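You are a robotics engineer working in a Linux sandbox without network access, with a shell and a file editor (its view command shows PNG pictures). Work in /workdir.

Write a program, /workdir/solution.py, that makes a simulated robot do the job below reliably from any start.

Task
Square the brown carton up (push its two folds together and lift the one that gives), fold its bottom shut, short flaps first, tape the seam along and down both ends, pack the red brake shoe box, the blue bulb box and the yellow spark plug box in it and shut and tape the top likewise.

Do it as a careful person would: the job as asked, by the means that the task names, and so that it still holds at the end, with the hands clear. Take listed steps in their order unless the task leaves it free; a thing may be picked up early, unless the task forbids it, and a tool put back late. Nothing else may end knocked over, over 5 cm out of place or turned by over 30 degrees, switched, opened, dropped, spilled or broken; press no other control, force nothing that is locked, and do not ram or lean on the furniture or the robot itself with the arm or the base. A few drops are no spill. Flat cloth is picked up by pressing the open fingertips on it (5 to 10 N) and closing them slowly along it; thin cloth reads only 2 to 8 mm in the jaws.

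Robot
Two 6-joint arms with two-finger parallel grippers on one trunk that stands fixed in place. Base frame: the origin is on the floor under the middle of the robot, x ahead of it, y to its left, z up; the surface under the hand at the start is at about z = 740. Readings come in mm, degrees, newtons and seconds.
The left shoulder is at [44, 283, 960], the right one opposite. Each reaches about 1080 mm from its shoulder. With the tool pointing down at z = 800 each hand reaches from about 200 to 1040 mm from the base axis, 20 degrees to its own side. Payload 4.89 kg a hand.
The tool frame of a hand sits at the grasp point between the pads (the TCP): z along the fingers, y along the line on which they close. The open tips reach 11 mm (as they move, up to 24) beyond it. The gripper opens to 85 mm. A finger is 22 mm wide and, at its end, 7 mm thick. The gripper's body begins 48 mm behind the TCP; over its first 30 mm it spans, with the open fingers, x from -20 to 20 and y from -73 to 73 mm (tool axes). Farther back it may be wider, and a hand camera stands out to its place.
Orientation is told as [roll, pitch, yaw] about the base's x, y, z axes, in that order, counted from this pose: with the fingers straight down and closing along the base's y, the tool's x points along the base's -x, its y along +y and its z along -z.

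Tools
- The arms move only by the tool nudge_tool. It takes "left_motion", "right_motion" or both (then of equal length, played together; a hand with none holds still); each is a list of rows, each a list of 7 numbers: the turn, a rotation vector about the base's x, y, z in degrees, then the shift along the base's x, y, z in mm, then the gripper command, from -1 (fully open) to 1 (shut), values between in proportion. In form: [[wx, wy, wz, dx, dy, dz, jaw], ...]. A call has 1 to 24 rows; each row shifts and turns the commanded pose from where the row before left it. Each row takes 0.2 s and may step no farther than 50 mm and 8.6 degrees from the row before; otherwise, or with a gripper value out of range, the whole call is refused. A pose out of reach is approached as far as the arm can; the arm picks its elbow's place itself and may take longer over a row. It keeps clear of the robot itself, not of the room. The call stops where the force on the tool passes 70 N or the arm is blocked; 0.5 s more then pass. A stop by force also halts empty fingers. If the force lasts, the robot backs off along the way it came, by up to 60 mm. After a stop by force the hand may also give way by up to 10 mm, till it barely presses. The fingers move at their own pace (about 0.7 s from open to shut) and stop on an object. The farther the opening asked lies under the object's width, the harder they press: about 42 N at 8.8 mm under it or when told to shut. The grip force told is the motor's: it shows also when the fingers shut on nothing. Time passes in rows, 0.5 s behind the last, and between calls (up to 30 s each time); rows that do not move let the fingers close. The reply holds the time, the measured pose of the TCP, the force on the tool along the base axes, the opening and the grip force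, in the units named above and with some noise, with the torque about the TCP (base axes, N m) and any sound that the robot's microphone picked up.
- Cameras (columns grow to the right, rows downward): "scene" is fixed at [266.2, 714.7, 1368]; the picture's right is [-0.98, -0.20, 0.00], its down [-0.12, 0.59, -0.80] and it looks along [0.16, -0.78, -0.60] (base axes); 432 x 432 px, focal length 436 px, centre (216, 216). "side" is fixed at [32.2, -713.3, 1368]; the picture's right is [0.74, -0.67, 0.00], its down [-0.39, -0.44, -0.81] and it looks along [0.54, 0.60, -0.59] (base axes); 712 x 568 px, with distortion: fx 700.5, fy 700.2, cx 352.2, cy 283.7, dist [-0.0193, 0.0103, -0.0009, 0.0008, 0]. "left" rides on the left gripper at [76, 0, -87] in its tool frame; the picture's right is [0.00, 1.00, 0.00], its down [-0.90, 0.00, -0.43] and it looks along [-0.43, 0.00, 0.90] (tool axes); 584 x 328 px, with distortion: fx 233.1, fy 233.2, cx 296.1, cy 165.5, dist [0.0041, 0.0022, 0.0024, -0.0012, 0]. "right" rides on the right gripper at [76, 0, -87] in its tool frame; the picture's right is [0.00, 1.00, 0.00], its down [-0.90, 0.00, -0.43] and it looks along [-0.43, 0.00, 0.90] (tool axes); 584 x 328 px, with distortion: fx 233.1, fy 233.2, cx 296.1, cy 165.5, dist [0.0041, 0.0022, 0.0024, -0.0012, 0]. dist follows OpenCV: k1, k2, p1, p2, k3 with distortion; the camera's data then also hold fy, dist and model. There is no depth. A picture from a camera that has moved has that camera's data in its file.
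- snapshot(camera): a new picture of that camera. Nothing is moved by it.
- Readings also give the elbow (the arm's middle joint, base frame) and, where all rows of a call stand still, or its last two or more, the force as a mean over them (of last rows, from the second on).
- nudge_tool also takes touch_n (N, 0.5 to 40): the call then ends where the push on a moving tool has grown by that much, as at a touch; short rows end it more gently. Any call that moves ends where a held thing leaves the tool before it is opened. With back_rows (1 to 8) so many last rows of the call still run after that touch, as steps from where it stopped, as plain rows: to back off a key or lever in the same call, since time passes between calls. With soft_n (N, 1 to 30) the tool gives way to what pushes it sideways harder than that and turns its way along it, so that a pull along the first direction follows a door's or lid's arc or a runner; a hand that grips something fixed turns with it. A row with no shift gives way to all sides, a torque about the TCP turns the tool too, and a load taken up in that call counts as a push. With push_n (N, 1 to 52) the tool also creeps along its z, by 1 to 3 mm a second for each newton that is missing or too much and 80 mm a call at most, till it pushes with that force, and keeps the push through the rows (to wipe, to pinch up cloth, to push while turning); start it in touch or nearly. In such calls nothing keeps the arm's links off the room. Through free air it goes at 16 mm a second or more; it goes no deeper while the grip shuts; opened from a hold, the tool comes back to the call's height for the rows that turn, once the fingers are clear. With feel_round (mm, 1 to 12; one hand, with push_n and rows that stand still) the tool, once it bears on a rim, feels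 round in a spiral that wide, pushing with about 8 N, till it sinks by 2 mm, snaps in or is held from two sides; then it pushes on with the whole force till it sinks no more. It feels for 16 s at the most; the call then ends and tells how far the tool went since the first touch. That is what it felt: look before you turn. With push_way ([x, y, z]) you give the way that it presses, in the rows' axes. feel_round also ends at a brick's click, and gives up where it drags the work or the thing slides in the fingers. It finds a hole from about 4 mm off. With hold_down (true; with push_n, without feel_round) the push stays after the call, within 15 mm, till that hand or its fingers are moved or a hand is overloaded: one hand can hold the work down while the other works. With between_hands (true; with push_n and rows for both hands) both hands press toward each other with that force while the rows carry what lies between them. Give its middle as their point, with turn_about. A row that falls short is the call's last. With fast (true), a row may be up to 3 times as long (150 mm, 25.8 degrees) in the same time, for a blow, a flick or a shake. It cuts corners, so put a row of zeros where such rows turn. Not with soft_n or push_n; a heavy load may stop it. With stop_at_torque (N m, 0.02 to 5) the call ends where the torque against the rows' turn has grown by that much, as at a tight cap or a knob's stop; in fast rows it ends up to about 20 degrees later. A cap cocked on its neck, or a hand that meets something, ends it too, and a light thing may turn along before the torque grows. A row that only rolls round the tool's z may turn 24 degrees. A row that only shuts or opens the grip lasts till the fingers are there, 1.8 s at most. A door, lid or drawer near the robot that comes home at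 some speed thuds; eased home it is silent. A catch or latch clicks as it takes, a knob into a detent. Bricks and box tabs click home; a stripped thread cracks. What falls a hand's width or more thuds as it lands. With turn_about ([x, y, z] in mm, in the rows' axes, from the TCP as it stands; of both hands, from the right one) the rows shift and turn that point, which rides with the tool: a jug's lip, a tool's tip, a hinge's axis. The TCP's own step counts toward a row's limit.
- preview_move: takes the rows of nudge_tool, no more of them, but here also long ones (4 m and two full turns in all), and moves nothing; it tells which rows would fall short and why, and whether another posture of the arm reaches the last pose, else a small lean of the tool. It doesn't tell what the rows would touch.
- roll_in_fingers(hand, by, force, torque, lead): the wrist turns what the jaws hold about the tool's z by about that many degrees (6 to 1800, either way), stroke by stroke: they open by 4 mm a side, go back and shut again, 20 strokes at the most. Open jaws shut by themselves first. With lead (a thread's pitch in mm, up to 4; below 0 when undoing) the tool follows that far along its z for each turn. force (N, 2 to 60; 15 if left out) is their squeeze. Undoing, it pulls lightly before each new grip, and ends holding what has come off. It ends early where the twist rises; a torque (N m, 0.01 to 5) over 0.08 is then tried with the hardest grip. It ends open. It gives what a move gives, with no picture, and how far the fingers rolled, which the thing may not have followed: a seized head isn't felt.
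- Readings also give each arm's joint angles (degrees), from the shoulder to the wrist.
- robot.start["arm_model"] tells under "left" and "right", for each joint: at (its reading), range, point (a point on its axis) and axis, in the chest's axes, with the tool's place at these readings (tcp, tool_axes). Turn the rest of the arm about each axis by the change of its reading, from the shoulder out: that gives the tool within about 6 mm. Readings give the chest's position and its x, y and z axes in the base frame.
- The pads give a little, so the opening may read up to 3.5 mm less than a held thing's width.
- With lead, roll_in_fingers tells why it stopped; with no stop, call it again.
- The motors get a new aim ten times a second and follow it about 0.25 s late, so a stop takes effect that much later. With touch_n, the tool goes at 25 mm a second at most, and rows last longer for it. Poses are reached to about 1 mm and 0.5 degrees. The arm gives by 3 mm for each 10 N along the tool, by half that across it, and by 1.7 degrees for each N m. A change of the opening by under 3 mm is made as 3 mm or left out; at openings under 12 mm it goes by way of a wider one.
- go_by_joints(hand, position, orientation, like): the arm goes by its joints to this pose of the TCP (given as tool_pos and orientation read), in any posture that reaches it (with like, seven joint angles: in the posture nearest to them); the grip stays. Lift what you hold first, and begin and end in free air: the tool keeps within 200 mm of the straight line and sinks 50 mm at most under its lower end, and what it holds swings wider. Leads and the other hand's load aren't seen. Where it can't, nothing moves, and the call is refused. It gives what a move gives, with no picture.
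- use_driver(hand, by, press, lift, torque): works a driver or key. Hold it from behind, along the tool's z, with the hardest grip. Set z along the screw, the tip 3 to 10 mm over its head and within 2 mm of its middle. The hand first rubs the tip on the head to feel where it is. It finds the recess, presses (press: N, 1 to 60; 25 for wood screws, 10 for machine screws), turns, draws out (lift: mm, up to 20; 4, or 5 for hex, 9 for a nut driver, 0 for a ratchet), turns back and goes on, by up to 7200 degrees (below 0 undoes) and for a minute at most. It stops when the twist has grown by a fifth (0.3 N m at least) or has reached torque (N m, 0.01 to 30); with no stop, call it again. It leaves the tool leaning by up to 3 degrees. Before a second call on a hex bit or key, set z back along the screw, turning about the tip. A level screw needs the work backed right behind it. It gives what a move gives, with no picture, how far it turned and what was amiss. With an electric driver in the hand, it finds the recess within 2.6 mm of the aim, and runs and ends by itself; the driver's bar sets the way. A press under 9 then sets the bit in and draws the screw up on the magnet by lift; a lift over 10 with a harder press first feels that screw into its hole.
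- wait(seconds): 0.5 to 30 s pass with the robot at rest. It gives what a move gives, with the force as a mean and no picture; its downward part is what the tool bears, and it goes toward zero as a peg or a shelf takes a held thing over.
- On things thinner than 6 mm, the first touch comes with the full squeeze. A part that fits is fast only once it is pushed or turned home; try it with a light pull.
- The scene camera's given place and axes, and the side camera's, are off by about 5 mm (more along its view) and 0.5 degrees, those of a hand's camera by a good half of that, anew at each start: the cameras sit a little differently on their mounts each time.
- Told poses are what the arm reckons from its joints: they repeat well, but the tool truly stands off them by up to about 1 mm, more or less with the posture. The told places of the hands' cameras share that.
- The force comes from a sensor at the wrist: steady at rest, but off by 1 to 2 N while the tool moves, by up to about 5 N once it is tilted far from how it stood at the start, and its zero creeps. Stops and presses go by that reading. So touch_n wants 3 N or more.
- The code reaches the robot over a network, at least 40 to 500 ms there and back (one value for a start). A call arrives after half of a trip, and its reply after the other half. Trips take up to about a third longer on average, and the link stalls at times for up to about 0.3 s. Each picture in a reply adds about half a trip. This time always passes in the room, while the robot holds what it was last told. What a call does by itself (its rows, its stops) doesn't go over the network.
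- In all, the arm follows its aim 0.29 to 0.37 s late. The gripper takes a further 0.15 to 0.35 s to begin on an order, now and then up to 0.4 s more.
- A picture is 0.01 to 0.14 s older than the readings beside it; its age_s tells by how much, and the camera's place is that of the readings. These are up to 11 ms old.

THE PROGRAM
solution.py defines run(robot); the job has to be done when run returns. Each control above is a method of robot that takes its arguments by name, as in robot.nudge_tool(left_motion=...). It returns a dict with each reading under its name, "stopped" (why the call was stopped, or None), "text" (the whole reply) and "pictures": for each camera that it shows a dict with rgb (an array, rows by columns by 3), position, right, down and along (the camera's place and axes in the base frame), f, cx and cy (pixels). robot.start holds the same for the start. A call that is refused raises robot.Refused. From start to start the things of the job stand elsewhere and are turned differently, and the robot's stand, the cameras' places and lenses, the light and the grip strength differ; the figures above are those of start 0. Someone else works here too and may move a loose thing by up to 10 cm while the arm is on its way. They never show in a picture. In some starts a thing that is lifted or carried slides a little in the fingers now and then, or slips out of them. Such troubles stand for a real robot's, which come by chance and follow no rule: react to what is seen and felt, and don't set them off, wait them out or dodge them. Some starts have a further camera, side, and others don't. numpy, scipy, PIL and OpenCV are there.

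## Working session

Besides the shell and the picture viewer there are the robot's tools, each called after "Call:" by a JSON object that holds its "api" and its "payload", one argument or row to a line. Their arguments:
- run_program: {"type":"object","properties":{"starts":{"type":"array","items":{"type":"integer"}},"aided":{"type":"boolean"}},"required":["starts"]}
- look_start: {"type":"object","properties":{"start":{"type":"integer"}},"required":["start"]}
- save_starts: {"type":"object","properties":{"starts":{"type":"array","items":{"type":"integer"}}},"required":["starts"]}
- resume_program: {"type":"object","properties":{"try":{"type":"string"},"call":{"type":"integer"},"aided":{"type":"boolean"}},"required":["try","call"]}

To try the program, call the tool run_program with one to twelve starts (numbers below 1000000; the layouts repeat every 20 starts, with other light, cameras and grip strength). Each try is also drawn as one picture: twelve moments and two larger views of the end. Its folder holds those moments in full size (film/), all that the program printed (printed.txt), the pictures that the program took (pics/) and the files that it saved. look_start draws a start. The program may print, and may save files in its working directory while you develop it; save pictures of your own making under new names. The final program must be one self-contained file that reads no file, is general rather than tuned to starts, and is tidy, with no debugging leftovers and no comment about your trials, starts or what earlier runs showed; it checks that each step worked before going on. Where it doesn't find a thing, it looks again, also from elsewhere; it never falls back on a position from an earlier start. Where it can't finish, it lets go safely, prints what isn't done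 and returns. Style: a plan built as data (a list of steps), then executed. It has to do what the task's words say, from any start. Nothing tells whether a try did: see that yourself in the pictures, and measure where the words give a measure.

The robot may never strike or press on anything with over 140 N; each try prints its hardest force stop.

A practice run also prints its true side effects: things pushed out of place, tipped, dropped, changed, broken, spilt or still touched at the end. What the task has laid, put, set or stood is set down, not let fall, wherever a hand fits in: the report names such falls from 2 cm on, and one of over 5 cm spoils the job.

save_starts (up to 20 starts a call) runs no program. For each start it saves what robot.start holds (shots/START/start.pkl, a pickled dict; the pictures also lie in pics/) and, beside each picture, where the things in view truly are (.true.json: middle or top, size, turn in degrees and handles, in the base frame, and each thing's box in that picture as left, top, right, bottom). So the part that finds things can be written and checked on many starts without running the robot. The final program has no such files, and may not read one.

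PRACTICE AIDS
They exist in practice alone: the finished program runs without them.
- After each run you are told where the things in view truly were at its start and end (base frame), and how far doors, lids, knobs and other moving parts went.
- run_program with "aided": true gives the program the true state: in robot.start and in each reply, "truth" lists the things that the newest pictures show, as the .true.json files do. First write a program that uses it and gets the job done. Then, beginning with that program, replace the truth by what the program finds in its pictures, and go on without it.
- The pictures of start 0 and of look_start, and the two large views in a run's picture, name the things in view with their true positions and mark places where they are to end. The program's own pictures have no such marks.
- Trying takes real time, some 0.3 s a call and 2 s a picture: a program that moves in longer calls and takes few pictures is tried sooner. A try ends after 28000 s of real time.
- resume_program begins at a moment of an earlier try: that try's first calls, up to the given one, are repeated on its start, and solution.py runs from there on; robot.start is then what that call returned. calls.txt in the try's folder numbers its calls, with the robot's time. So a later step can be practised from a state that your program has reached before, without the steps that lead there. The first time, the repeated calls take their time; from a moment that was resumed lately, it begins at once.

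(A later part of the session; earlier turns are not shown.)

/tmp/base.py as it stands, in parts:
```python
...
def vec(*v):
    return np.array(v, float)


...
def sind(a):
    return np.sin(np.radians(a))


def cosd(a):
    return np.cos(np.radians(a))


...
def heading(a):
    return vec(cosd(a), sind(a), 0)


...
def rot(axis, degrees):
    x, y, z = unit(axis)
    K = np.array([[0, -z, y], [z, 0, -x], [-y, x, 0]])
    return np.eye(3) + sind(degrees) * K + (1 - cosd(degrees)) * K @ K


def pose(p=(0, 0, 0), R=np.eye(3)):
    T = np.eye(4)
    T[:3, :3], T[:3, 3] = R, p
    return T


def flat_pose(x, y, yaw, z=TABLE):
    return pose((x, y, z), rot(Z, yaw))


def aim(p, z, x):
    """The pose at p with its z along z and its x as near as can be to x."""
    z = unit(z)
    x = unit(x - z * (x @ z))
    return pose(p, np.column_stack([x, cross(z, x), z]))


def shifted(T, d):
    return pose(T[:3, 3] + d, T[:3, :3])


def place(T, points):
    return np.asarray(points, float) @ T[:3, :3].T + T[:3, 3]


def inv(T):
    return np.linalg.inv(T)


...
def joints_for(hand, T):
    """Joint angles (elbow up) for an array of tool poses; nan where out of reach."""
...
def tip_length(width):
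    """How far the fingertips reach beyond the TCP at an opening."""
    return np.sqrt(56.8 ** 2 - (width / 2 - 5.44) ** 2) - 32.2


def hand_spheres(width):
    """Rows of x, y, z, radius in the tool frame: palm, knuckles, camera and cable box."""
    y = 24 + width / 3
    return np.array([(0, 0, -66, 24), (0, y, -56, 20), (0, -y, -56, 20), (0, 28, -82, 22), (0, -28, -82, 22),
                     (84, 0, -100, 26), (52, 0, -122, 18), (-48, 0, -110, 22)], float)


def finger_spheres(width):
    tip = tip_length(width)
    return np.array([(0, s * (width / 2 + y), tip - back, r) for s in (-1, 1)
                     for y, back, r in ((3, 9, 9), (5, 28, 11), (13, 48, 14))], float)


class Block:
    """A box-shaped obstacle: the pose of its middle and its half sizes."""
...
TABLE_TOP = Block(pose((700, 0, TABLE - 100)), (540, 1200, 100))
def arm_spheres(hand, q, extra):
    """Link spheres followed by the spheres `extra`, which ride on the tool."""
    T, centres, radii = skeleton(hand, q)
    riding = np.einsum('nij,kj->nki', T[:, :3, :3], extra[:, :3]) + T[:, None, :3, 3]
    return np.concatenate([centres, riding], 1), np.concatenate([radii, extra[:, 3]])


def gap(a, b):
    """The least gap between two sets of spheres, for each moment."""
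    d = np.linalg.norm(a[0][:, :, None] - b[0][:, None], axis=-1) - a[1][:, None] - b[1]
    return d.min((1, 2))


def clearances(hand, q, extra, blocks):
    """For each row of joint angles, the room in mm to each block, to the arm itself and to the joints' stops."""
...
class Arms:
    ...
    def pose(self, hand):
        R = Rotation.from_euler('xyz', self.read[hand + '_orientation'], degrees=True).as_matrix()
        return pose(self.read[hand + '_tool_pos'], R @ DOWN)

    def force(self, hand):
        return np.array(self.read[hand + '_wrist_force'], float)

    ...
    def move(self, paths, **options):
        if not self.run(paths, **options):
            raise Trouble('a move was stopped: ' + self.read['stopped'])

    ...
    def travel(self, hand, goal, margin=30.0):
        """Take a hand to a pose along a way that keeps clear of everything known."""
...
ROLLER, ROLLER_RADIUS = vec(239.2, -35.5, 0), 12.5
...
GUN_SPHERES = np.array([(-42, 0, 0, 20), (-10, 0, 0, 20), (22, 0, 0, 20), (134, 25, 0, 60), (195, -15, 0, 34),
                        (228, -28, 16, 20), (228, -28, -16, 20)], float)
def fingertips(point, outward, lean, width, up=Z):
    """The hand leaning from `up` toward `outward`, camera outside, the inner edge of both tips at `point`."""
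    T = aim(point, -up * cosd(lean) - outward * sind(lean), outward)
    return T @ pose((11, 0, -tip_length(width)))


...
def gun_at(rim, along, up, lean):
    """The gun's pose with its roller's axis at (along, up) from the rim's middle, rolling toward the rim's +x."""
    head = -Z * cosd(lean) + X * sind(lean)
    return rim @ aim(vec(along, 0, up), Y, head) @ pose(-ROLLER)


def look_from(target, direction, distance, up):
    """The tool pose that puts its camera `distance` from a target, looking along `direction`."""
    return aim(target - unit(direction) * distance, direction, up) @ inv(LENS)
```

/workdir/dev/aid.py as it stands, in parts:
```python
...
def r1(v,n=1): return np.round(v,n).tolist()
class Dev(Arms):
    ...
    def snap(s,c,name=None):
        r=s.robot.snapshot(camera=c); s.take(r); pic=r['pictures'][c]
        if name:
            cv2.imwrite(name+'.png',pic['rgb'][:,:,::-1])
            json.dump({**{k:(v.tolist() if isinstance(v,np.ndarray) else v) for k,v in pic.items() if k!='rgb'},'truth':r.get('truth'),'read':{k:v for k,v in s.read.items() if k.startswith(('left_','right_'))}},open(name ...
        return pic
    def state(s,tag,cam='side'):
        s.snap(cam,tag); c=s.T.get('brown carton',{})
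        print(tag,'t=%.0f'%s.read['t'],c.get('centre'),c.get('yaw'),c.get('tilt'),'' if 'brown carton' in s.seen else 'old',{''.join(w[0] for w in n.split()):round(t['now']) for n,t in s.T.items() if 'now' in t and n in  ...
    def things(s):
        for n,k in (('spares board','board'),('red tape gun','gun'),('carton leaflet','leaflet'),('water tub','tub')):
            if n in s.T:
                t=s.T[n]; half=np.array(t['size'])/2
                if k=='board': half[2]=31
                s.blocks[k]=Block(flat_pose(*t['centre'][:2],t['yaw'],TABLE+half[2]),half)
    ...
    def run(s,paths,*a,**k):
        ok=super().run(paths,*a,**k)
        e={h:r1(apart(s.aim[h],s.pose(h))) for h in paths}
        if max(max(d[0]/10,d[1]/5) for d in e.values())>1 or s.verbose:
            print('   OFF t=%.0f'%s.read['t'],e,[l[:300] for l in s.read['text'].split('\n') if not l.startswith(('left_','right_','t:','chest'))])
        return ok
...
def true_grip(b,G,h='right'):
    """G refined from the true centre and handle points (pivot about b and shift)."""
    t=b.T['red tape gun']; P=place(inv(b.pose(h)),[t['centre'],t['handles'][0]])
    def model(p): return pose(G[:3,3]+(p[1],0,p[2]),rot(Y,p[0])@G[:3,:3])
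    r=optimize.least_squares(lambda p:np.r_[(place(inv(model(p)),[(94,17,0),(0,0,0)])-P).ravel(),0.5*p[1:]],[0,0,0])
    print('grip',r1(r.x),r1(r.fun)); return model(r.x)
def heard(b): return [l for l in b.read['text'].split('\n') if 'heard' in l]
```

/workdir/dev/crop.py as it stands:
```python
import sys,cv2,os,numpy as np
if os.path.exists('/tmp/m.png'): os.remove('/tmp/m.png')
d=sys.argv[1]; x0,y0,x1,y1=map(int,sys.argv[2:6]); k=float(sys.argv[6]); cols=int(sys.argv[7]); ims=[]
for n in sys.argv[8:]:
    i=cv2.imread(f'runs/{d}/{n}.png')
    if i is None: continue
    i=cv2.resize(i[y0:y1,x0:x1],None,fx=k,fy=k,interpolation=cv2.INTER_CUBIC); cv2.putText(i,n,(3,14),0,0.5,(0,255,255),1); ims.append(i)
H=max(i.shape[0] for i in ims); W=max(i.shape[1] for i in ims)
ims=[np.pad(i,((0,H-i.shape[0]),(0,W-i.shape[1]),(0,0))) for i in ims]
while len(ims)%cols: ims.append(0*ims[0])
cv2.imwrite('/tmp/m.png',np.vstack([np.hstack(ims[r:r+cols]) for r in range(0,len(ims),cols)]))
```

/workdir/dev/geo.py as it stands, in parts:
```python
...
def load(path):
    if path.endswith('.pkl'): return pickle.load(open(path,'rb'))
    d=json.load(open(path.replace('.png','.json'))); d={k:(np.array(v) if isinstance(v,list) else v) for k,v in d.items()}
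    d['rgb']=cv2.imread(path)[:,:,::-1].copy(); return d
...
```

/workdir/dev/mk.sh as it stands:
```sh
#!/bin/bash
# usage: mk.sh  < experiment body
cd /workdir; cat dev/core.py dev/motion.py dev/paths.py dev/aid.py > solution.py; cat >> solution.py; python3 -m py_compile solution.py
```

Call:
{"api": "resume_program", "payload": {
  "try": "028_start14",
  "call": 104,
  "aided": true
}}

```text
start 14: the program ran to its end; ended at 253 s after 28 calls; force stops 0; side effects: parcel gun is still touched; picture: runs/029_start14/film.png
truly, at the start (base frame, mm): brown carton middle [433.0, -199.0, 742.0], turned -92.0 degrees; red brake shoe box middle [424.0, 138.0, 776.0], turned 115.0 degrees; brown carton inside top [388.0, -197.0, 828.0], turned -92.0 degrees; blue bulb box middle [508.0, 170.0, 780.0], turned 111.0 degrees; yellow spark plug box middle [587.0, 201.0, 771.0], turned 108.0 degrees; spares board middle [508.0, 170.0, 749.0], turned 111.0 degrees; brown carton back top flap middle [520.0, -372.0, 752.0], turned to 0.0 degrees (shut 90.0, open 0.0); brown carton right top flap middle [515.0, -407.0, 745.0], turned to -0.0 degrees (shut 90.0, open 0.0); brown carton back wall middle [426.0, -368.0, 752.0], turned to 178.0 degrees (shut 90.0, open 0.0); brown carton right wall middle [425.0, -404.0, 745.0], turned to 2.0 degrees (shut 90.0, open 0.0); brown carton front top flap middle [526.0, -202.0, 742.0], turned to 0.0 degrees (shut 90.0, open 0.0); brown carton left top flap middle [524.0, -167.0, 749.0], turned to 0.0 degrees (shut 90.0, open 0.0); water tub middle [816.0, 250.0, 767.0], turned -90.0 degrees; brown carton left wall middle [434.0, -163.0, 749.0], turned to 2.0 degrees (shut 90.0, open 0.0); brown carton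 back bottom flap middle [333.0, -365.0, 752.0], turned to 0.0 degrees (shut 90.0, open 0.0); brown carton right bottom flap middle [335.0, -400.0, 745.0], turned to -0.0 degrees (shut 90.0, open 0.0)
truly, at the end (base frame, mm): brown carton middle [360.0, -225.0, 876.0], turned -74.0 degrees; red brake shoe box middle [424.0, 138.0, 776.0], turned 115.0 degrees; brown carton inside top [444.0, -201.0, 921.0], turned -74.0 degrees; blue bulb box middle [508.0, 170.0, 780.0], turned 111.0 degrees; yellow spark plug box middle [587.0, 201.0, 771.0], turned 108.0 degrees; brown carton left wall middle [411.0, -85.0, 876.0], turned to 89.1 degrees (shut 90.0, open 0.0); red tape gun middle [489.0, -366.0, 1105.0], turned 104.0 degrees; brown carton left bottom flap middle [422.0, -127.0, 923.0], turned to 89.8 degrees (shut 90.0, open 0.0); brown carton left top flap middle [411.0, -85.0, 787.0], turned to -0.0 degrees (shut 90.0, open 0.0); brown carton front bottom flap middle [402.0, -213.0, 927.0], turned to 90.1 degrees (shut 90.0, open 0.0); brown carton back bottom flap middle [487.0, -192.0, 927.0], turned to 90.0 degrees (shut 90.0, open 0.0); brown carton back wall middle [528.0, -180.0, 876.0], turned to 90.9 degrees (shut 90.0, open 0.0); brown carton front top flap middle [360.0, -225.0, 783.0], turned to 0.0 degrees (shut 90.0, open 0.0); brown carton right bottom flap middle [466.0, -278.0, 923.0], turned to 89.8 degrees (shut 90.0, open 0.0); brown carton right wall middle [478.0, -319.0, 876.0], turned to 89.1 degrees (shut 90.0, open 0.0); brown carton right top flap middle [477.0, -320.0, 787.0], turned to -0.0 degrees (shut 90.0, open 0.0)
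truly, parts that move: brown carton back top flap turns from 90 (shut) to 0 (open) degrees: 0 at the start, 0 to 0 on the way, 0 at the end; brown carton right top flap turns from 90 (shut) to 0 (open) degrees: -0 at the start, -0 to -0 on the way, -0 at the end; brown carton back wall turns from 90 (shut) to 0 (open) degrees: 178 at the start, 90.9 to 178 on the way, 90.9 at the end; brown carton right wall turns from 90 (shut) to 0 (open) degrees: 2 at the start, 2 to 89.1 on the way, 89.1 at the end; brown carton front top flap turns from 90 (shut) to 0 (open) degrees: 0 at the start, -0.2 to 0 on the way, 0 at the end; brown carton left top flap turns from 90 (shut) to 0 (open) degrees: 0 at the start, 0 to 0 on the way, -0 at the end; brown carton left wall turns from 90 (shut) to 0 (open) degrees: 2 at the start, 2 to 89.1 on the way, 89.1 at the end; brown carton back bottom flap turns from 90 (shut) to 0 (open) degrees: 0 at the start, 0 to 90.3 on the way, 90 at the end
2.6] [-2.0, 1.0, 2.0] [138.6, 2.2, -8.5] []
 133 -8 -70 [3.9, -6.8, -1.7] [-4.0, 1.0, 3.0] [137.0, 2.6, -9.2] ['heard: rip']
 130 -8 -70 [4.9, -7.2, -1.6] [-6.0, 1.0, 3.0] [135.2, 2.5, -10.1] []
 127 -8 -70 [5.2, -7.5, -1.9] [-6.0, 1.0, 3.0] [132.5, 2.4, -10.1] []
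corner t=227 [360.0, -223.0, 877.0] -74.0 90  {'lw': 89, 'lbf': 90, 'ltf': 0, 'fbf': 90, 'bbf': 90, 'bw': 91, 'rbf': 90, 'ftf': 0, 'rw': 89, 'rtf': 0} F [-1.0, 6.2, 2.6] [-5.9, -7.0, -1.9]
 127 -20 -70 [3.8, -6.8, -1.5] [-6.0, 1.0, 3.0] [132.0, 2.4, -22.2] ['heard: rip']
 127 -35 -70 [5.5, -7.9, -1.1] [-6.0, 0.0, 3.0] [132.1, 2.5, -36.6] ['heard: rip']
 127 -50 -70 [5.3, -7.2, -1.4] [-7.0, 1.0, 3.0] [131.8, 2.2, -51.7] []
 127 -65 -70 [4.2, -7.0, -1.3] [-7.0, 1.0, 3.0] [131.9, 2.1, -66.5] []
down t=233 [360.0, -223.0, 876.0] -74.0 90  {'lw': 89, 'lbf': 90, 'ltf': 0, 'fbf': 90, 'bbf': 90, 'bw': 91, 'rbf': 90, 'ftf': 0, 'rw': 89, 'rtf': 0} F [-0.9, 6.5, 3.0] [-5.7, -5.9, -1.3]
 160 -65 -70 [-2.7, -7.0, -2.2] [1.0, 1.0, 3.0] [160.2, 2.4, -64.1] []
away t=236 [360.0, -225.0, 876.0] -74.0 90  {'lw': 89, 'lbf': 90, 'ltf': 0, 'fbf': 90, 'bbf': 90, 'bw': 91, 'rbf': 90, 'ftf': 0, 'rw': 89, 'rtf': 0} F [1.3, -0.4, 2.6] [-7.5, 0.8, -2.2]
 200 -65 -55 [-2.5, -6.7, -2.6] [1.0, 1.0, 2.0] [200.4, 1.6, -64.7] []
p-55 t=239 [360.0, -225.0, 876.0] -74.0 90  {'lw': 89, 'lbf': 90, 'ltf': 0, 'fbf': 90, 'bbf': 90, 'bw': 91, 'rbf': 90, 'ftf': 0, 'rw': 89, 'rtf': 0} F [1.1, -0.8, 2.2] [-7.1, 0.7, -2.6]
 200 -65 -40 [-2.6, -6.0, -2.5] [1.0, 1.0, 3.0] [200.2, 2.3, -64.3] []
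p-40 t=242 [360.0, -225.0, 876.0] -74.0 90  {'lw': 89, 'lbf': 90, 'ltf': 0, 'fbf': 90, 'bbf': 90, 'bw': 91, 'rbf': 90, 'ftf': 0, 'rw': 89, 'rtf': 0} F [1.1, -0.6, 2.6] [-6.5, 0.9, -2.5]
 200 -65 -25 [-2.4, -5.7, -2.4] [1.0, 1.0, 2.0] [199.8, 3.1, -64.5] []
p-25 t=245 [360.0, -225.0, 876.0] -74.0 90  {'lw': 89, 'lbf': 90, 'ltf': 0, 'fbf': 90, 'bbf': 90, 'bw': 91, 'rbf': 90, 'ftf': 0, 'rw': 89, 'rtf': 0} F [1.0, -0.9, 2.3] [-6.1, 0.8, -2.4]
 200 -65 -10 [-1.5, -5.4, -2.2] [1.0, 1.0, 2.0] [200.6, 2.4, -64.3] []
p-10 t=248 [360.0, -225.0, 876.0] -74.0 90  {'lw': 89, 'lbf': 90, 'ltf': 0, 'fbf': 90, 'bbf': 90, 'bw': 91, 'rbf': 90, 'ftf': 0, 'rw': 89, 'rtf': 0} F [1.2, -0.9, 2.4] [-5.6, 0.1, -2.2]
 200 30 -10 [-2.1, -5.4, -3.1] [1.0, 1.0, 2.0] [200.4, 2.7, 30.6] ['heard: snap']
up t=253 [360.0, -225.0, 876.0] -74.0 90  {'lw': 89, 'lbf': 90, 'ltf': 0, 'fbf': 90, 'bbf': 90, 'bw': 91, 'rbf': 90, 'ftf': 0, 'rw': 89, 'rtf': 0} F [1.2, -0.9, 2.3] [-5.8, 0.6, -3.1]
```

```bash
cd /workdir; cut -c1-110 runs/029_start14/printed.txt | head -16; python3 dev/crop.py 029_start14 270 220 440 380 2.2 4 corner down away p-55 p-40 p-25 p-10 up
```

```text
grip [-5.5, -2.9, -0.2] [0.2, -0.3, -0.1, 0.5, 0.0, -0.2, -1.4, -0.1]
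 80 11 -30 [-2.8, -6.6, 4.4] [0.0, 1.0, 2.0] [78.2, 1.5, 13.2] ['heard: rip, rip']
 125 11 -45 [-2.1, -5.8, 1.3] [-0.0, 0.0, 2.0] [125.3, 1.2, 12.2] ['heard: rip, rip']
 140 6 -60 [-2.5, -6.2, -2.4] [0.0, 1.0, 2.0] [141.5, 1.9, 6.3] []
 142 -8 -70 [-2.5, -7.1, -2.9] [1.0, 1.0, 2.0] [142.8, 2.2, -8.1] []
 136 -8 -70 [0.8, -7.4, -2.6] [-2.0, 1.0, 2.0] [138.6, 2.2, -8.5] []
 133 -8 -70 [3.9, -6.8, -1.7] [-4.0, 1.0, 3.0] [137.0, 2.6, -9.2] ['heard: rip']
 130 -8 -70 [4.9, -7.2, -1.6] [-6.0, 1.0, 3.0] [135.2, 2.5, -10.1] []
 127 -8 -70 [5.2, -7.5, -1.9] [-6.0, 1.0, 3.0] [132.5, 2.4, -10.1] []
corner t=227 [360.0, -223.0, 877.0] -74.0 90  {'lw': 89, 'lbf': 90, 'ltf': 0, 'fbf': 90, 'bbf': 90, 'bw': 91, 
 127 -20 -70 [3.8, -6.8, -1.5] [-6.0, 1.0, 3.0] [132.0, 2.4, -22.2] ['heard: rip']
 127 -35 -70 [5.5, -7.9, -1.1] [-6.0, 0.0, 3.0] [132.1, 2.5, -36.6] ['heard: rip']
 127 -50 -70 [5.3, -7.2, -1.4] [-7.0, 1.0, 3.0] [131.8, 2.2, -51.7] []
 127 -65 -70 [4.2, -7.0, -1.3] [-7.0, 1.0, 3.0] [131.9, 2.1, -66.5] []
down t=233 [360.0, -223.0, 876.0] -74.0 90  {'lw': 89, 'lbf': 90, 'ltf': 0, 'fbf': 90, 'bbf': 90, 'bw': 91, 'r
 160 -65 -70 [-2.7, -7.0, -2.2] [1.0, 1.0, 3.0] [160.2, 2.4, -64.1] []
```

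View /tmp/m.png

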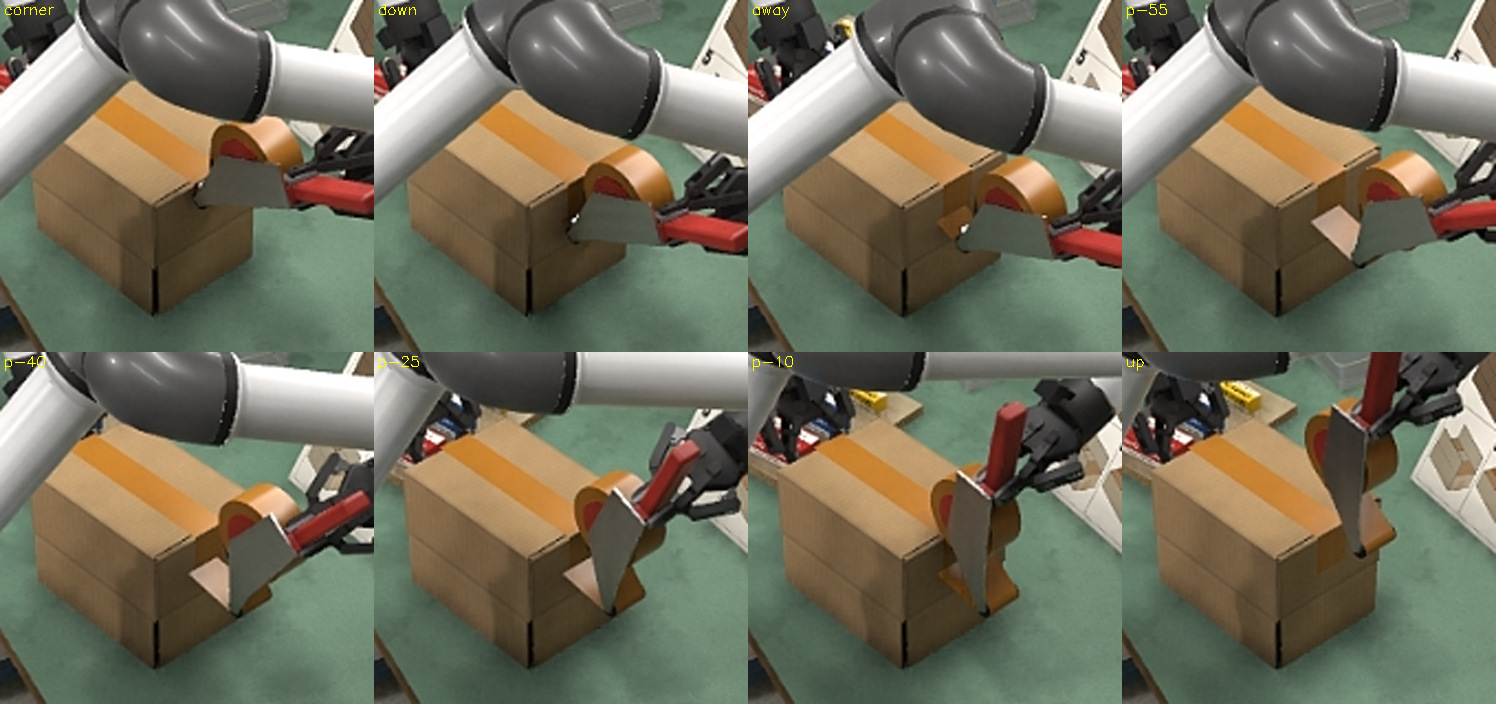

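```bash
cd /workdir
cat dev/tab.py | head -30; python3 - <<'E'
import pickle
T=pickle.load(open('/workdir/dev/truth.pkl','rb'))
print(type(T), list(T[0].keys()) if isinstance(T[0],dict) else T[0])
for s in range(20):
    t=T[s]; print(s,*['%s %s %s'%(k[:5],[int(x) for x in t[n]['centre'][:2]],int(t[n]['yaw'])) if n in t else k+' -' for n,k in (('brown carton','cart'),('red tape gun','gun'),('spares board','board'),('carton leaflet','leaf'),('water tub','tub'))], [ (n[:8],[int(x) for x in v['centre'][:2]]) for n,v in t.items() if 'dust' in n])
E
```

```text
import json,glob,pickle
for s in range(20):
    T={}
    for f in glob.glob(f'shots/{s}/pics/*.true.json'):
        for t in json.load(open(f))['things']: T[t['name']]=t
    st=pickle.load(open(f'shots/{s}/start.pkl','rb'))
    print('==',s, list(st['pictures']), st['left_tool_pos'], st['right_tool_pos'], st['chest position'], st['pictures']['scene']['position'])
    for n,t in T.items():
        if 'moves' in t:
            if 'wall' in n: print('   ',n,t['centre'],t['pivot'],t['axis'],t['now'])
            continue
        print('   ',n,t.get('centre',t.get('top')),t.get('size'),t.get('yaw'),t.get('handles',''), t.get('foot_top_z',''))
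<class 'dict'> ['brown carton', 'red brake shoe box', 'inside', 'blue bulb box', 'yellow spark plug box', 'spares board', 'water tub', 'back top flap', 'carton leaflet', 'back wall', 'front top flap', 'back bottom flap', 'right bottom flap', 'left top flap', 'left wall', 'red tape gun']
0 cart [386, -152] -63 gun [439, -561] -3 board [524, 240] 22 leaf [819, -310] -111 tub [816, 300] -90 []
1 cart [333, -137] -90 gun [441, -565] -2 board [434, 141] -106 leaf [793, -309] -96 tub [766, 300] -90 []
2 cart [583, -195] -66 gun [667, -613] 0 board [662, 141] 118 leaf - tub - []
3 cart [381, -115] -90 gun - board [468, 139] 92 leaf [836, -200] -90 tub [766, 300] -90 []
4 cart - gun [430, -648] -7 board [407, 115] -49 leaf [772, -300] -108 tub [766, 200] -90 []
5 cart [431, -165] -90 gun - board [474, 133] 122 leaf [886, -250] -90 tub - []
6 cart [376, -216] -28 gun [432, -598] -9 board [366, 158] -23 leaf [811, -206] -83 tub [766, 250] -90 [('yellow d', [609, -793])]
7 cart - gun - board [437, 250] -83 leaf [837, -19] -84 tub [816, 350] -90 []
8 cart - gun - board [489, 150] 138 leaf [844, -120] -96 tub [816, 250] -90 []
9 cart [433, -202] -36 gun [469, -650] -4 board [390, 87] 81 leaf [826, -333] -102 tub [766, 200] -90 []
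10 cart [410, -176] -98 gun - board [364, 133] -147 leaf [810, -202] -78 tub [766, 200] -90 []
11 cart [381, -140] -92 gun [389, -544] -1 board [374, 116] -91 leaf [767, -201] -99 tub [766, 300] -90 []
12 cart [472, -182] -88 gun [461, -590] 0 board [445, 178] 124 leaf - tub [816, 250] -90 []
13 cart [345, -159] -63 gun - board [381, 188] -36 leaf - tub [766, 300] -90 []
14 cart [433, -199] -92 gun - board [508, 170] 111 leaf - tub [816, 250] -90 []
15 cart [495, -230] -86 gun - board [515, 152] -174 leaf - tub [816, 250] -90 []
16 cart [421, -77] 4 gun - board [518, 266] -12 leaf [844, -237] -101 tub [816, 350] -90 []
17 cart [355, -119] -89 gun - board [398, 206] -29 leaf [787, -106] -71 tub [766, 300] -90 []
18 cart [381, -183] -68 gun [446, -603] -4 board [378, 124] -3 leaf - tub [816, 250] -90 []
19 cart - gun [484, -594] 7 board [412, 178] 17 leaf [827, -228] -103 tub [816, 250] -90 []
```

```bash
cd /workdir; cat > /tmp/s1.py <<'E'
exec(open('/tmp/base.py').read())
import itertools
PATH=[(-160,-55,5),(-136,-55,5),(-136,10,5),(-60,16,-10),(40,16,-30),(125,16,-45),(142,-8,-68),(136,-55,-68),(200,-40,-55)]
def leaflet(x,y,yaw):
    # leaning plate: front edge at centre-96, leans back 63 deg, 420 wide
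    F=flat_pose(x,y,yaw+90)@pose((-96,0,0),rot(Y,27))@pose((12,0,149))
    return Block(F,(12,210,149))
BL={'table':TABLE_TOP,'shelf':Block(pose((940,0,1470)),(200,1000,100)),'leaf':leaflet(780,-240,-97),'board':Block(pose((450,130,771)),(170,165,31))}
def grip(gam,side): return aim((62 if gam<30 else 55,0,4),-Z*cosd(gam)+X*sind(gam),X*side+Z*side*0.3)
def right_path(x,y,m,G,zs=(926,844.5)):
    return np.array([gun_at(flat_pose(x,y,m,z),*p)@G for z in zs for p in PATH])
if __name__=='__main__':
  for gam in (0,20,35,50,70):
    for side in (1,-1):
        G=grip(gam,side); L=GUN_SPHERES.copy(); L[:,:3]=place(inv(G),GUN_SPHERES[:,:3]); ex=np.vstack([hand_spheres(22),L[:4]])
        print('gam',gam,'cam','head' if side>0 else 'rear')
        for m in range(0,360,15):
            grid=list(itertools.product(range(380,601,40),range(-400,-119,40)))
            grid=[(x,y) for x,y in grid if y+abs(124*sind(m))+abs(89*cosd(m))<-50]
            T=np.concatenate([right_path(x,y,m,G) for x,y in grid]); c=clearances('right',joints_for('right',T),ex,BL)
            k=list(c); C=np.array([c[n] for n in k]).reshape(len(k),len(grid),-1).min(2); s=C.min(0); i=s.argmax()
            if s[i]>15: print('   m',m,'best',grid[i],int(s[i]),k[C[:,i].argmin()],'n>20:',(s>20).sum(),'x',sorted({g[0] for g,v in zip(grid,s) if v>20}),'y',sorted({g[1] for g,v in zip(grid,s) if v>20}))
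E
python3 /tmp/s1.py
```

```text
gam 0 cam head
gam 0 cam rear
   m 240 best (380, -280) 33 leaf n>20: 5 x [380] y [-400, -360, -320, -280, -240]
   m 255 best (380, -320) 30 itself n>20: 10 x [380, 420] y [-360, -320, -280, -240, -200]
   m 270 best (380, -240) 27 board n>20: 6 x [380, 420] y [-280, -240, -200]
gam 20 cam head
   m 15 best (380, -240) 16 leaf n>20: 0 x [] y []
gam 20 cam rear
   m 105 best (580, -400) 20 table n>20: 1 x [580] y [-400]
   m 225 best (380, -400) 37 itself n>20: 3 x [380, 420] y [-400, -360]
   m 240 best (380, -360) 59 itself n>20: 10 x [380, 420, 460] y [-400, -360, -320, -280, -240]
   m 255 best (420, -360) 51 itself n>20: 18 x [380, 420, 460] y [-400, -360, -320, -280, -240, -200]
   m 270 best (420, -320) 43 board n>20: 24 x [380, 420, 460, 500] y [-400, -360, -320, -280, -240, -200]
   m 285 best (380, -320) 34 itself n>20: 16 x [380, 420, 460, 500] y [-400, -360, -320, -280, -240]
   m 300 best (380, -360) 24 itself n>20: 4 x [380, 420] y [-400, -360, -320]
gam 35 cam head
   m 30 best (380, -240) 24 itself n>20: 2 x [380, 420] y [-280, -240]
   m 225 best (460, -320) 27 joints n>20: 1 x [460] y [-320]
   m 270 best (380, -360) 24 joints n>20: 4 x [380, 420, 460, 500] y [-360]
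   m 285 best (380, -280) 27 joints n>20: 1 x [380] y [-280]
gam 35 cam rear
   m 30 best (420, -280) 20 leaf n>20: 1 x [420] y [-280]
   m 105 best (580, -400) 15 itself n>20: 0 x [] y []
   m 225 best (420, -400) 44 itself n>20: 5 x [380, 420, 460] y [-400, -360, -320]
   m 240 best (380, -400) 70 itself n>20: 12 x [380, 420, 460] y [-400, -360, -320, -280, -240]
   m 255 best (420, -360) 70 itself n>20: 17 x [380, 420, 460] y [-400, -360, -320, -280, -240, -200]
   m 270 best (420, -360) 59 itself n>20: 21 x [380, 420, 460, 500] y [-400, -360, -320, -280, -240, -200]
   m 285 best (380, -360) 50 itself n>20: 23 x [380, 420, 460, 500] y [-400, -360, -320, -280, -240, -200]
   m 300 best (380, -320) 46 itself n>20: 10 x [380, 420, 460] y [-400, -360, -320, -280]
   m 315 best (380, -400) 37 shelf n>20: 2 x [380, 420] y [-400, -360]
gam 50 cam head
   m 225 best (420, -400) 27 joints n>20: 1 x [420] y [-400]
   m 240 best (420, -280) 37 itself n>20: 5 x [420, 460] y [-320, -280, -240]
   m 255 best (380, -200) 27 board n>20: 3 x [380, 420, 460] y [-200]
   m 270 best (380, -400) 31 joints n>20: 5 x [380, 420, 460] y [-400, -360]
   m 285 best (420, -280) 30 board n>20: 4 x [380, 420, 460] y [-320, -280]
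   m 315 best (380, -400) 24 joints n>20: 1 x [380] y [-400]
gam 50 cam rear
   m 120 best (580, -400) 17 itself n>20: 0 x [] y []
   m 225 best (420, -400) 33 itself n>20: 1 x [420] y [-400]
   m 240 best (380, -400) 75 itself n>20: 13 x [380, 420, 460] y [-400, -360, -320, -280, -240]
   m 255 best (380, -400) 83 itself n>20: 18 x [380, 420, 460] y [-400, -360, -320, -280, -240, -200]
   m 270 best (420, -400) 77 itself n>20: 24 x [380, 420, 460, 500] y [-400, -360, -320, -280, -240, -200]
   m 285 best (380, -360) 72 itself n>20: 23 x [380, 420, 460, 500] y [-400, -360, -320, -280, -240, -200]
   m 300 best (380, -360) 65 shelf n>20: 10 x [380, 420] y [-400, -360, -320, -280, -240]
   m 315 best (380, -400) 29 shelf n>20: 3 x [380] y [-400, -360, -320]
gam 70 cam head
   m 60 best (500, -360) 57 itself n>20: 8 x [380, 420, 460, 500, 540] y [-400, -360]
   m 75 best (460, -320) 53 itself n>20: 21 x [380, 420, 460, 500, 540, 580] y [-400, -360, -320, -280, -240]
   m 90 best (380, -320) 51 board n>20: 32 x [380, 420, 460, 500, 540, 580] y [-400, -360, -320, -280, -240, -200]
   m 105 best (380, -320) 47 itself n>20: 17 x [380, 420, 460, 500] y [-400, -360, -320, -280, -240, -200]
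   m 120 best (380, -280) 36 mast n>20: 4 x [380] y [-360, -320, -280, -240]
   m 225 best (460, -400) 25 shelf n>20: 2 x [460] y [-400, -360]
   m 240 best (420, -360) 53 joints n>20: 7 x [380, 420, 460] y [-360, -320, -280]
   m 255 best (500, -280) 30 board n>20: 12 x [380, 420, 460, 500] y [-280, -240, -200]
   m 270 best (380, -400) 54 joints n>20: 7 x [380, 420, 460, 500, 540] y [-400, -360, -200]
   m 285 best (380, -320) 43 joints n>20: 6 x [380, 420, 460, 500] y [-320, -280]
   m 300 best (380, -240) 16 joints n>20: 0 x [] y []
   m 315 best (380, -400) 45 shelf n>20: 2 x [380] y [-400, -360]
gam 70 cam rear
   m 60 best (380, -360) 38 itself n>20: 4 x [380, 460, 500] y [-400, -360]
   m 75 best (380, -400) 53 itself n>20: 6 x [380, 420, 460, 500, 540] y [-400, -280, -240]
   m 90 best (380, -320) 51 board n>20: 12 x [380, 420, 460, 500, 540, 580] y [-400, -360, -320, -200]
   m 105 best (380, -280) 32 board n>20: 10 x [380, 420, 460, 500] y [-320, -280, -240, -200]
   m 120 best (380, -360) 20 joints n>20: 1 x [380] y [-360]
   m 225 best (460, -400) 25 shelf n>20: 2 x [460] y [-400, -360]
   m 240 best (420, -400) 85 table n>20: 11 x [380, 420, 460] y [-400, -360, -320, -280, -240]
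   m 255 best (380, -400) 85 table n>20: 24 x [380, 420, 460, 500] y [-400, -360, -320, -280, -240, -200]
   m 270 best (420, -400) 85 table n>20: 36 x [380, 420, 460, 500, 540, 580] y [-400, -360, -320, -280, -240, -200]
   m 285 best (380, -400) 85 table n>20: 29 x [380, 420, 460, 500, 540] y [-400, -360, -320, -280, -240, -200]
   m 300 best (380, -400) 76 plate n>20: 14 x [380, 420, 460] y [-400, -360, -320, -280, -240]
   m 315 best (380, -320) 46 plate n>20: 4 x [380] y [-400, -360, -320, -280]
```

```bash
cd /workdir; cat > /tmp/s2.py <<'E'
__name__='x'; exec(open('/tmp/s1.py').read())
A=[(-160,-55,5),(-136,-55,5),(-136,10,5),(-90,16,0)]
B=[(60,16,-30),(125,16,-45),(142,-8,-68),(136,-55,-68),(200,-40,-55)]
def hold(rim,a0,d,lean,up):
    T=fingertips(vec(a0,0,3.5),heading(d),lean,85)   # camera on lower side
    if up: T=aim(vec(a0,0,3.5),T[:3,2],-T[:3,0])@pose((-11,0,-tip_length(85)))
    return rim@T
exl=np.vstack([hand_spheres(85)])
for gam in (22,40):
  G=grip(gam,-1); L=GUN_SPHERES.copy(); L[:,:3]=place(inv(G),GUN_SPHERES[:,:3]); ex=np.vstack([hand_spheres(22),L])
  for m in (255,270,285):
    for x,y in ((400,-220),(460,-220),(400,-320),(460,-320),(520,-260)):
      out=[]
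      for path,a0s in ((A,(0,30,60,85)),(B,(-85,-50,0))):
        opts=list(itertools.product(a0s,(-150,-135,-120,-55,-45,-30,0,30,45,135,150,180),(0,15,30,45,60),(0,1))); S=np.full(len(opts),999.)
        for z in (926,844.5):
            rim=flat_pose(x,y,m,z); R=arm_spheres('right',joints_for('right',np.array([gun_at(rim,*p)@G for p in path])),ex)
            q=joints_for('left',np.array([hold(rim,*o) for o in opts])); c=clearances('left',q,exl,{**BL,'c':Block(rim@pose((0,0,-90)),(124,89,93.5))}); c['c']=c['c']+25
            Ls=arm_spheres('left',q,np.vstack([exl,finger_spheres(85)]))
            g=np.min([np.nan_to_num(gap(Ls,(R[0][i:i+1],R[1])),nan=-999) for i in range(len(path))],0)
            S=np.minimum(S,np.minimum(np.min(list(c.values()),0),g))
        i=np.argsort(-S)[:2]; out.append([(opts[j],int(S[j])) for j in i])
      print(gam,m,x,y,*out)
E
python3 /tmp/s2.py
```

```text
22 255 400 -220 [((60, -120, 60, 0), 28), ((85, -120, 60, 0), 28)] [((-85, -120, 15, 0), 61), ((-85, 135, 15, 0), 60)]
22 255 460 -220 [((60, -120, 60, 0), 28), ((85, -120, 60, 0), 28)] [((-85, -120, 15, 0), 61), ((-85, 135, 15, 0), 60)]
22 255 400 -320 [((60, -120, 60, 0), 15), ((60, -120, 60, 1), 15)] [((-85, -120, 15, 0), 61), ((-85, -135, 15, 0), 60)]
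22 255 460 -320 [((60, -120, 60, 0), 24), ((85, -120, 60, 0), 12)] [((-85, -120, 15, 0), 61), ((-85, -135, 15, 0), 60)]
22 255 520 -260 [((60, -120, 60, 0), 13), ((30, -135, 45, 0), 12)] [((-85, -120, 15, 0), 61), ((-85, -135, 15, 0), 60)]
22 270 400 -220 [((30, -30, 45, 1), 28), ((30, -30, 45, 0), 28)] [((-85, -120, 15, 0), 61), ((-85, 135, 15, 0), 60)]
22 270 460 -220 [((60, -45, 60, 0), 22), ((85, -45, 45, 1), 17)] [((-85, -120, 15, 0), 61), ((-85, 135, 15, 0), 60)]
22 270 400 -320 [((30, -55, 45, 0), 13), ((30, -55, 45, 1), 13)] [((-85, -120, 15, 0), 61), ((-85, 135, 15, 0), 60)]
22 270 460 -320 [((0, -55, 60, 0), 20), ((0, -55, 60, 1), 15)] [((-85, -120, 15, 0), 61), ((-85, 135, 15, 0), 60)]
22 270 520 -260 [((0, -45, 60, 0), 7), ((30, -120, 60, 1), 7)] [((-85, -120, 15, 0), 61), ((-85, 135, 15, 0), 60)]
22 285 400 -220 [((0, -55, 60, 0), 24), ((30, -55, 60, 0), 19)] [((-85, -120, 15, 0), 61), ((-85, 135, 15, 0), 60)]
22 285 460 -220 [((0, -55, 60, 0), 27), ((30, -55, 60, 0), 23)] [((-85, -120, 15, 0), 61), ((-85, -135, 15, 0), 60)]
22 285 400 -320 [((60, -120, 60, 1), -20), ((60, -120, 60, 0), -20)] [((-85, 135, 15, 0), 60), ((-85, -150, 15, 0), 59)]
22 285 460 -320 [((85, -120, 60, 1), -9), ((85, -120, 60, 0), -9)] [((-85, -135, 15, 0), 60), ((-85, 135, 15, 0), 60)]
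22 285 520 -260 [((0, -55, 45, 1), 9), ((0, -55, 45, 0), 9)] [((-85, -120, 15, 0), 61), ((-85, -135, 15, 0), 60)]
40 255 400 -220 [((60, 0, 30, 1), 29), ((60, 0, 30, 0), 29)] [((-85, -120, 15, 0), 61), ((-85, 135, 15, 0), 60)]
40 255 460 -220 [((85, -30, 45, 0), 30), ((60, -120, 60, 0), 28)] [((-85, -120, 15, 0), 61), ((-85, 135, 15, 0), 60)]
40 255 400 -320 [((85, -120, 60, 0), 25), ((60, -45, 30, 1), 24)] [((-85, -120, 15, 0), 61), ((-85, -135, 15, 0), 60)]
40 255 460 -320 [((85, -120, 60, 0), 28), ((60, -120, 60, 0), 28)] [((-85, -120, 15, 0), 61), ((-85, -135, 15, 0), 60)]
40 255 520 -260 [((60, -120, 45, 0), 32), ((60, -120, 60, 0), 28)] [((-85, -120, 15, 0), 61), ((-85, -135, 15, 0), 60)]
40 270 400 -220 [((85, -45, 45, 0), 44), ((60, -45, 45, 0), 39)] [((-85, -120, 15, 0), 61), ((-85, 135, 15, 0), 60)]
40 270 460 -220 [((85, -55, 30, 0), 44), ((85, -55, 30, 1), 44)] [((-85, -120, 15, 0), 61), ((-85, 135, 15, 0), 60)]
40 270 400 -320 [((30, -55, 45, 0), 31), ((30, -55, 45, 1), 31)] [((-85, -120, 15, 0), 61), ((-85, 135, 15, 0), 60)]
40 270 460 -320 [((0, -55, 45, 1), 36), ((0, -55, 45, 0), 31)] [((-85, -120, 15, 0), 61), ((-85, 135, 15, 0), 60)]
40 270 520 -260 [((30, -55, 45, 1), 42), ((60, -55, 45, 1), 41)] [((-85, -120, 15, 0), 61), ((-85, 135, 15, 0), 60)]
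40 285 400 -220 [((0, -55, 60, 0), 24), ((30, -55, 60, 0), 19)] [((-85, -120, 15, 0), 61), ((-85, 135, 15, 0), 60)]
40 285 460 -220 [((0, -55, 60, 0), 27), ((30, -55, 60, 0), 23)] [((-85, -120, 15, 0), 61), ((-85, -135, 15, 0), 60)]
40 285 400 -320 [((85, 135, 60, 0), 8), ((85, 135, 60, 1), 8)] [((-85, -135, 15, 0), 60), ((-85, 135, 15, 0), 60)]
40 285 460 -320 [((85, 135, 60, 0), 0), ((85, 135, 60, 1), 0)] [((-85, -120, 15, 0), 61), ((-85, -135, 15, 0), 60)]
40 285 520 -260 [((0, -55, 45, 1), 16), ((0, -55, 45, 0), 16)] [((-85, -120, 15, 0), 61), ((-85, -135, 15, 0), 60)]
```

```bash
cd /workdir; cat > dev/x3.py <<'E'
def run(robot):
    b=Dev(robot); b.snap('side'); b.things(); h='right'; b.blocks.pop('gun',0)
    b.blocks['leaflet']=Block(flat_pose(880,-274,-84,873),(210,75,133))
    rim=flat_pose(440.5,-200,-75,926)
    b.blocks['carton']=Block(rim@pose((0,0,-66)),(124,89,120))
    G=pose((60,0,4),true_grip(b,aim((60,0,4),-Z*cosd(20)+X*sind(20),-X))[:3,:3])
    b.load[h]=GUN_SPHERES.copy(); b.load[h][:,:3]=place(inv(G),GUN_SPHERES[:,:3])
    def rep(t):
        f=(b.force(h))@rim[:3,:3]; print(t,r1(f),r1(b.force('left')@rim[:3,:3],0),r1((inv(rim)@b.pose(h)@inv(G)@pose(ROLLER))[:3,3]),heard(b))
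    def go(a,u,p,t=''): b.move({h:gun_at(rim,a,u,p)@G},step=6,turn=4); rep('%s %.0f %.0f %.0f'%(t,a,u,p))
    b.move({h:gun_at(rim,-175,100,5)@G}); b.move({h:gun_at(rim,-160,-55,5)@G},step=20)
    hold=rim@fingertips(vec(-10,-42,3.5),-Y,30,70); b.jaw['left']=70.
    b.travel('left',shifted(hold,70*Z)); b.move({'left':shifted(hold,3*Z)},step=8); rep('hold0'); b.move({'left':shifted(hold,-7*Z)},step=3); rep('hold')
    for a in (-140,-134,-131,-128): go(a,-55,5)
    b.state('wall')
    for d in (-40,-25,-8): go(-128,d,5)
    go(-145,0,5); go(-145,40,5); b.snap('scene','sc'); b.state('up')
E
dev/mk.sh < dev/x3.py
```

```text
(no output)
```

Call:
{"api": "resume_program", "payload": {
  "try": "024_start14",
  "call": 84,
  "aided": true
}}

```text
start 14: the program crashed; ended at 186 s after 4 calls; force stops 0; side effects: parcel gun is still touched; picture: runs/030_start14/film.png
truly, at the start (base frame, mm): brown carton middle [433.0, -199.0, 742.0], turned -92.0 degrees; red brake shoe box middle [424.0, 138.0, 776.0], turned 115.0 degrees; brown carton inside top [388.0, -197.0, 828.0], turned -92.0 degrees; blue bulb box middle [508.0, 170.0, 780.0], turned 111.0 degrees; yellow spark plug box middle [587.0, 201.0, 771.0], turned 108.0 degrees; spares board middle [508.0, 170.0, 749.0], turned 111.0 degrees; brown carton back top flap middle [520.0, -372.0, 752.0], turned to 0.0 degrees (shut 90.0, open 0.0); brown carton right top flap middle [515.0, -407.0, 745.0], turned to -0.0 degrees (shut 90.0, open 0.0); brown carton back wall middle [426.0, -368.0, 752.0], turned to 178.0 degrees (shut 90.0, open 0.0); brown carton right wall middle [425.0, -404.0, 745.0], turned to 2.0 degrees (shut 90.0, open 0.0); brown carton front top flap middle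 [526.0, -202.0, 742.0], turned to 0.0 degrees (shut 90.0, open 0.0); brown carton left top flap middle [524.0, -167.0, 749.0], turned to 0.0 degrees (shut 90.0, open 0.0); water tub middle [816.0, 250.0, 767.0], turned -90.0 degrees; brown carton left wall middle [434.0, -163.0, 749.0], turned to 2.0 degrees (shut 90.0, open 0.0); brown carton back bottom flap middle [333.0, -365.0, 752.0], turned to 0.0 degrees (shut 90.0, open 0.0); brown carton right bottom flap middle [335.0, -400.0, 745.0], turned to -0.0 degrees (shut 90.0, open 0.0)
truly, at the end (base frame, mm): brown carton middle [356.0, -221.0, 876.0], turned -75.0 degrees; red brake shoe box middle [424.0, 138.0, 776.0], turned 115.0 degrees; brown carton inside top [440.0, -199.0, 921.0], turned -75.0 degrees; blue bulb box middle [508.0, 170.0, 780.0], turned 111.0 degrees; yellow spark plug box middle [587.0, 201.0, 771.0], turned 108.0 degrees; red tape gun middle [382.0, 16.0, 1007.0], turned -76.0 degrees; brown carton left bottom flap middle [419.0, -124.0, 924.0], turned to 88.8 degrees (shut 90.0, open 0.0); brown carton left wall middle [409.0, -82.0, 876.0], turned to 89.1 degrees (shut 90.0, open 0.0); brown carton front bottom flap middle [390.0, -212.0, 953.0], turned to 53.1 degrees (shut 90.0, open 0.0); brown carton back bottom flap middle [491.0, -188.0, 953.0], turned to 53.1 degrees (shut 90.0, open 0.0); brown carton left top flap middle [409.0, -82.0, 787.0], turned to -0.0 degrees (shut 90.0, open 0.0); brown carton back wall middle [525.0, -179.0, 876.0], turned to 90.9 degrees (shut 90.0, open 0.0); brown carton right bottom flap middle [461.0, -276.0, 924.0], turned to 88.9 degrees (shut 90.0, open 0.0); brown carton front top flap middle [357.0, -221.0, 783.0], turned to 0.6 degrees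 (shut 90.0, open 0.0); spares board middle [508.0, 170.0, 749.0], turned 111.0 degrees; brown carton right wall middle [472.0, -318.0, 876.0], turned to 89.1 degrees (shut 90.0, open 0.0)
truly, parts that move: brown carton back top flap turns from 90 (shut) to 0 (open) degrees: 0 at the start, 0 to 0 on the way, 0 at the end; brown carton right top flap turns from 90 (shut) to 0 (open) degrees: -0 at the start, -0 to -0 on the way, -0 at the end; brown carton back wall turns from 90 (shut) to 0 (open) degrees: 178 at the start, 90.9 to 178 on the way, 90.9 at the end; brown carton right wall turns from 90 (shut) to 0 (open) degrees: 2 at the start, 2 to 89.1 on the way, 89.1 at the end; brown carton front top flap turns from 90 (shut) to 0 (open) degrees: 0 at the start, 0 to 0.6 on the way, 0.6 at the end; brown carton left top flap turns from 90 (shut) to 0 (open) degrees: 0 at the start, 0 to 0 on the way, -0 at the end; brown carton left wall turns from 90 (shut) to 0 (open) degrees: 2 at the start, 2 to 89.1 on the way, 89.1 at the end; brown carton back bottom flap turns from 90 (shut) to 0 (open) degrees: 0 at the start, 0 to 53.1 on the way, 53.1 at the end
grip [-6.2, -3.6, -0.2] [-0.2, -0.2, 0.1, 1.0, -0.2, -0.4, -1.8, -0.1]
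Traceback (most recent call last):
  File "solution.py", line 487, in run
    b.travel('left',shifted(hold,70*Z)); b.move({'left':shifted(hold,3*Z)},step=8); rep('hold0'); b.move({'left':shifted(hold,-7*Z)},step=3); rep('hold')
    ~~~~~~~~^^^^^^^^^^^^^^^^^^^^^^^^^^^
  File "solution.py", line 329, in travel
    self.move({hand: self.thin(skeleton(hand, line(a, b, 1.0))[0])})
    ~~~~~~~~~^^^^^^^^^^^^^^^^^^^^^^^^^^^^^^^^^^^^^^^^^^^^^^^^^^^^^^^
  File "solution.py", line 286, in move
    raise Trouble('a move was stopped: ' + self.read['stopped'])
<run_path>.Trouble: a move was stopped: a pose was out of reach
```

```bash
cd /workdir; python3 - <<'E'
s=open('dev/aid.py').read()
s=s.replace("or s.verbose:","or s.verbose or (not ok and 'touch_n' not in k):")
s=s.replace("print('   OFF t=%.0f'%s.read['t'],e,","print('   OFF t=%.0f'%s.read['t'],e,{h:s.read[h+'_joint angles'] for h in paths},")
s=s.replace("'t:','chest'))])","'t:','chest','left joints','right joints'))])")
open('dev/aid.py','w').write(s)
E
cat > /tmp/t.py <<'E'
exec(open('/tmp/base.py').read())
rim=flat_pose(440.5,-200,-75,926)
a=look_from(rim[:3,3],vec(0.55,-0.45,-0.7),330,Z); hold=rim@fingertips(vec(-10,-42,3.5),-Y,30,70)
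q=joints_for('left',np.array([a,shifted(hold,70*Z),hold])); print(q.round())
print(clearances('left',q,hand_spheres(70),{}))
E
python3 /tmp/t.py; dev/mk.sh < dev/x3.py
```

```text
[[  58.   13.  134.  218.  108. -174.]
 [  62.   29.   80.  117.  119.   75.]
 [  62.   33.   85.  126.  119.   75.]]
{'plate': array([169.8852927 , 163.04699406, 160.65238565]), 'mast': array([127.56568443, 106.8028707 ,  96.56557626]), 'head': array([101.26581493,  75.76098575,  85.40992443]), 'itself': array([90.18788764, 76.5371527 , 76.5371527 ]), 'joints': array([-15.60938619, 329.00818039, 329.00818039]), 'reach': array([999., 999., 999.])}
```

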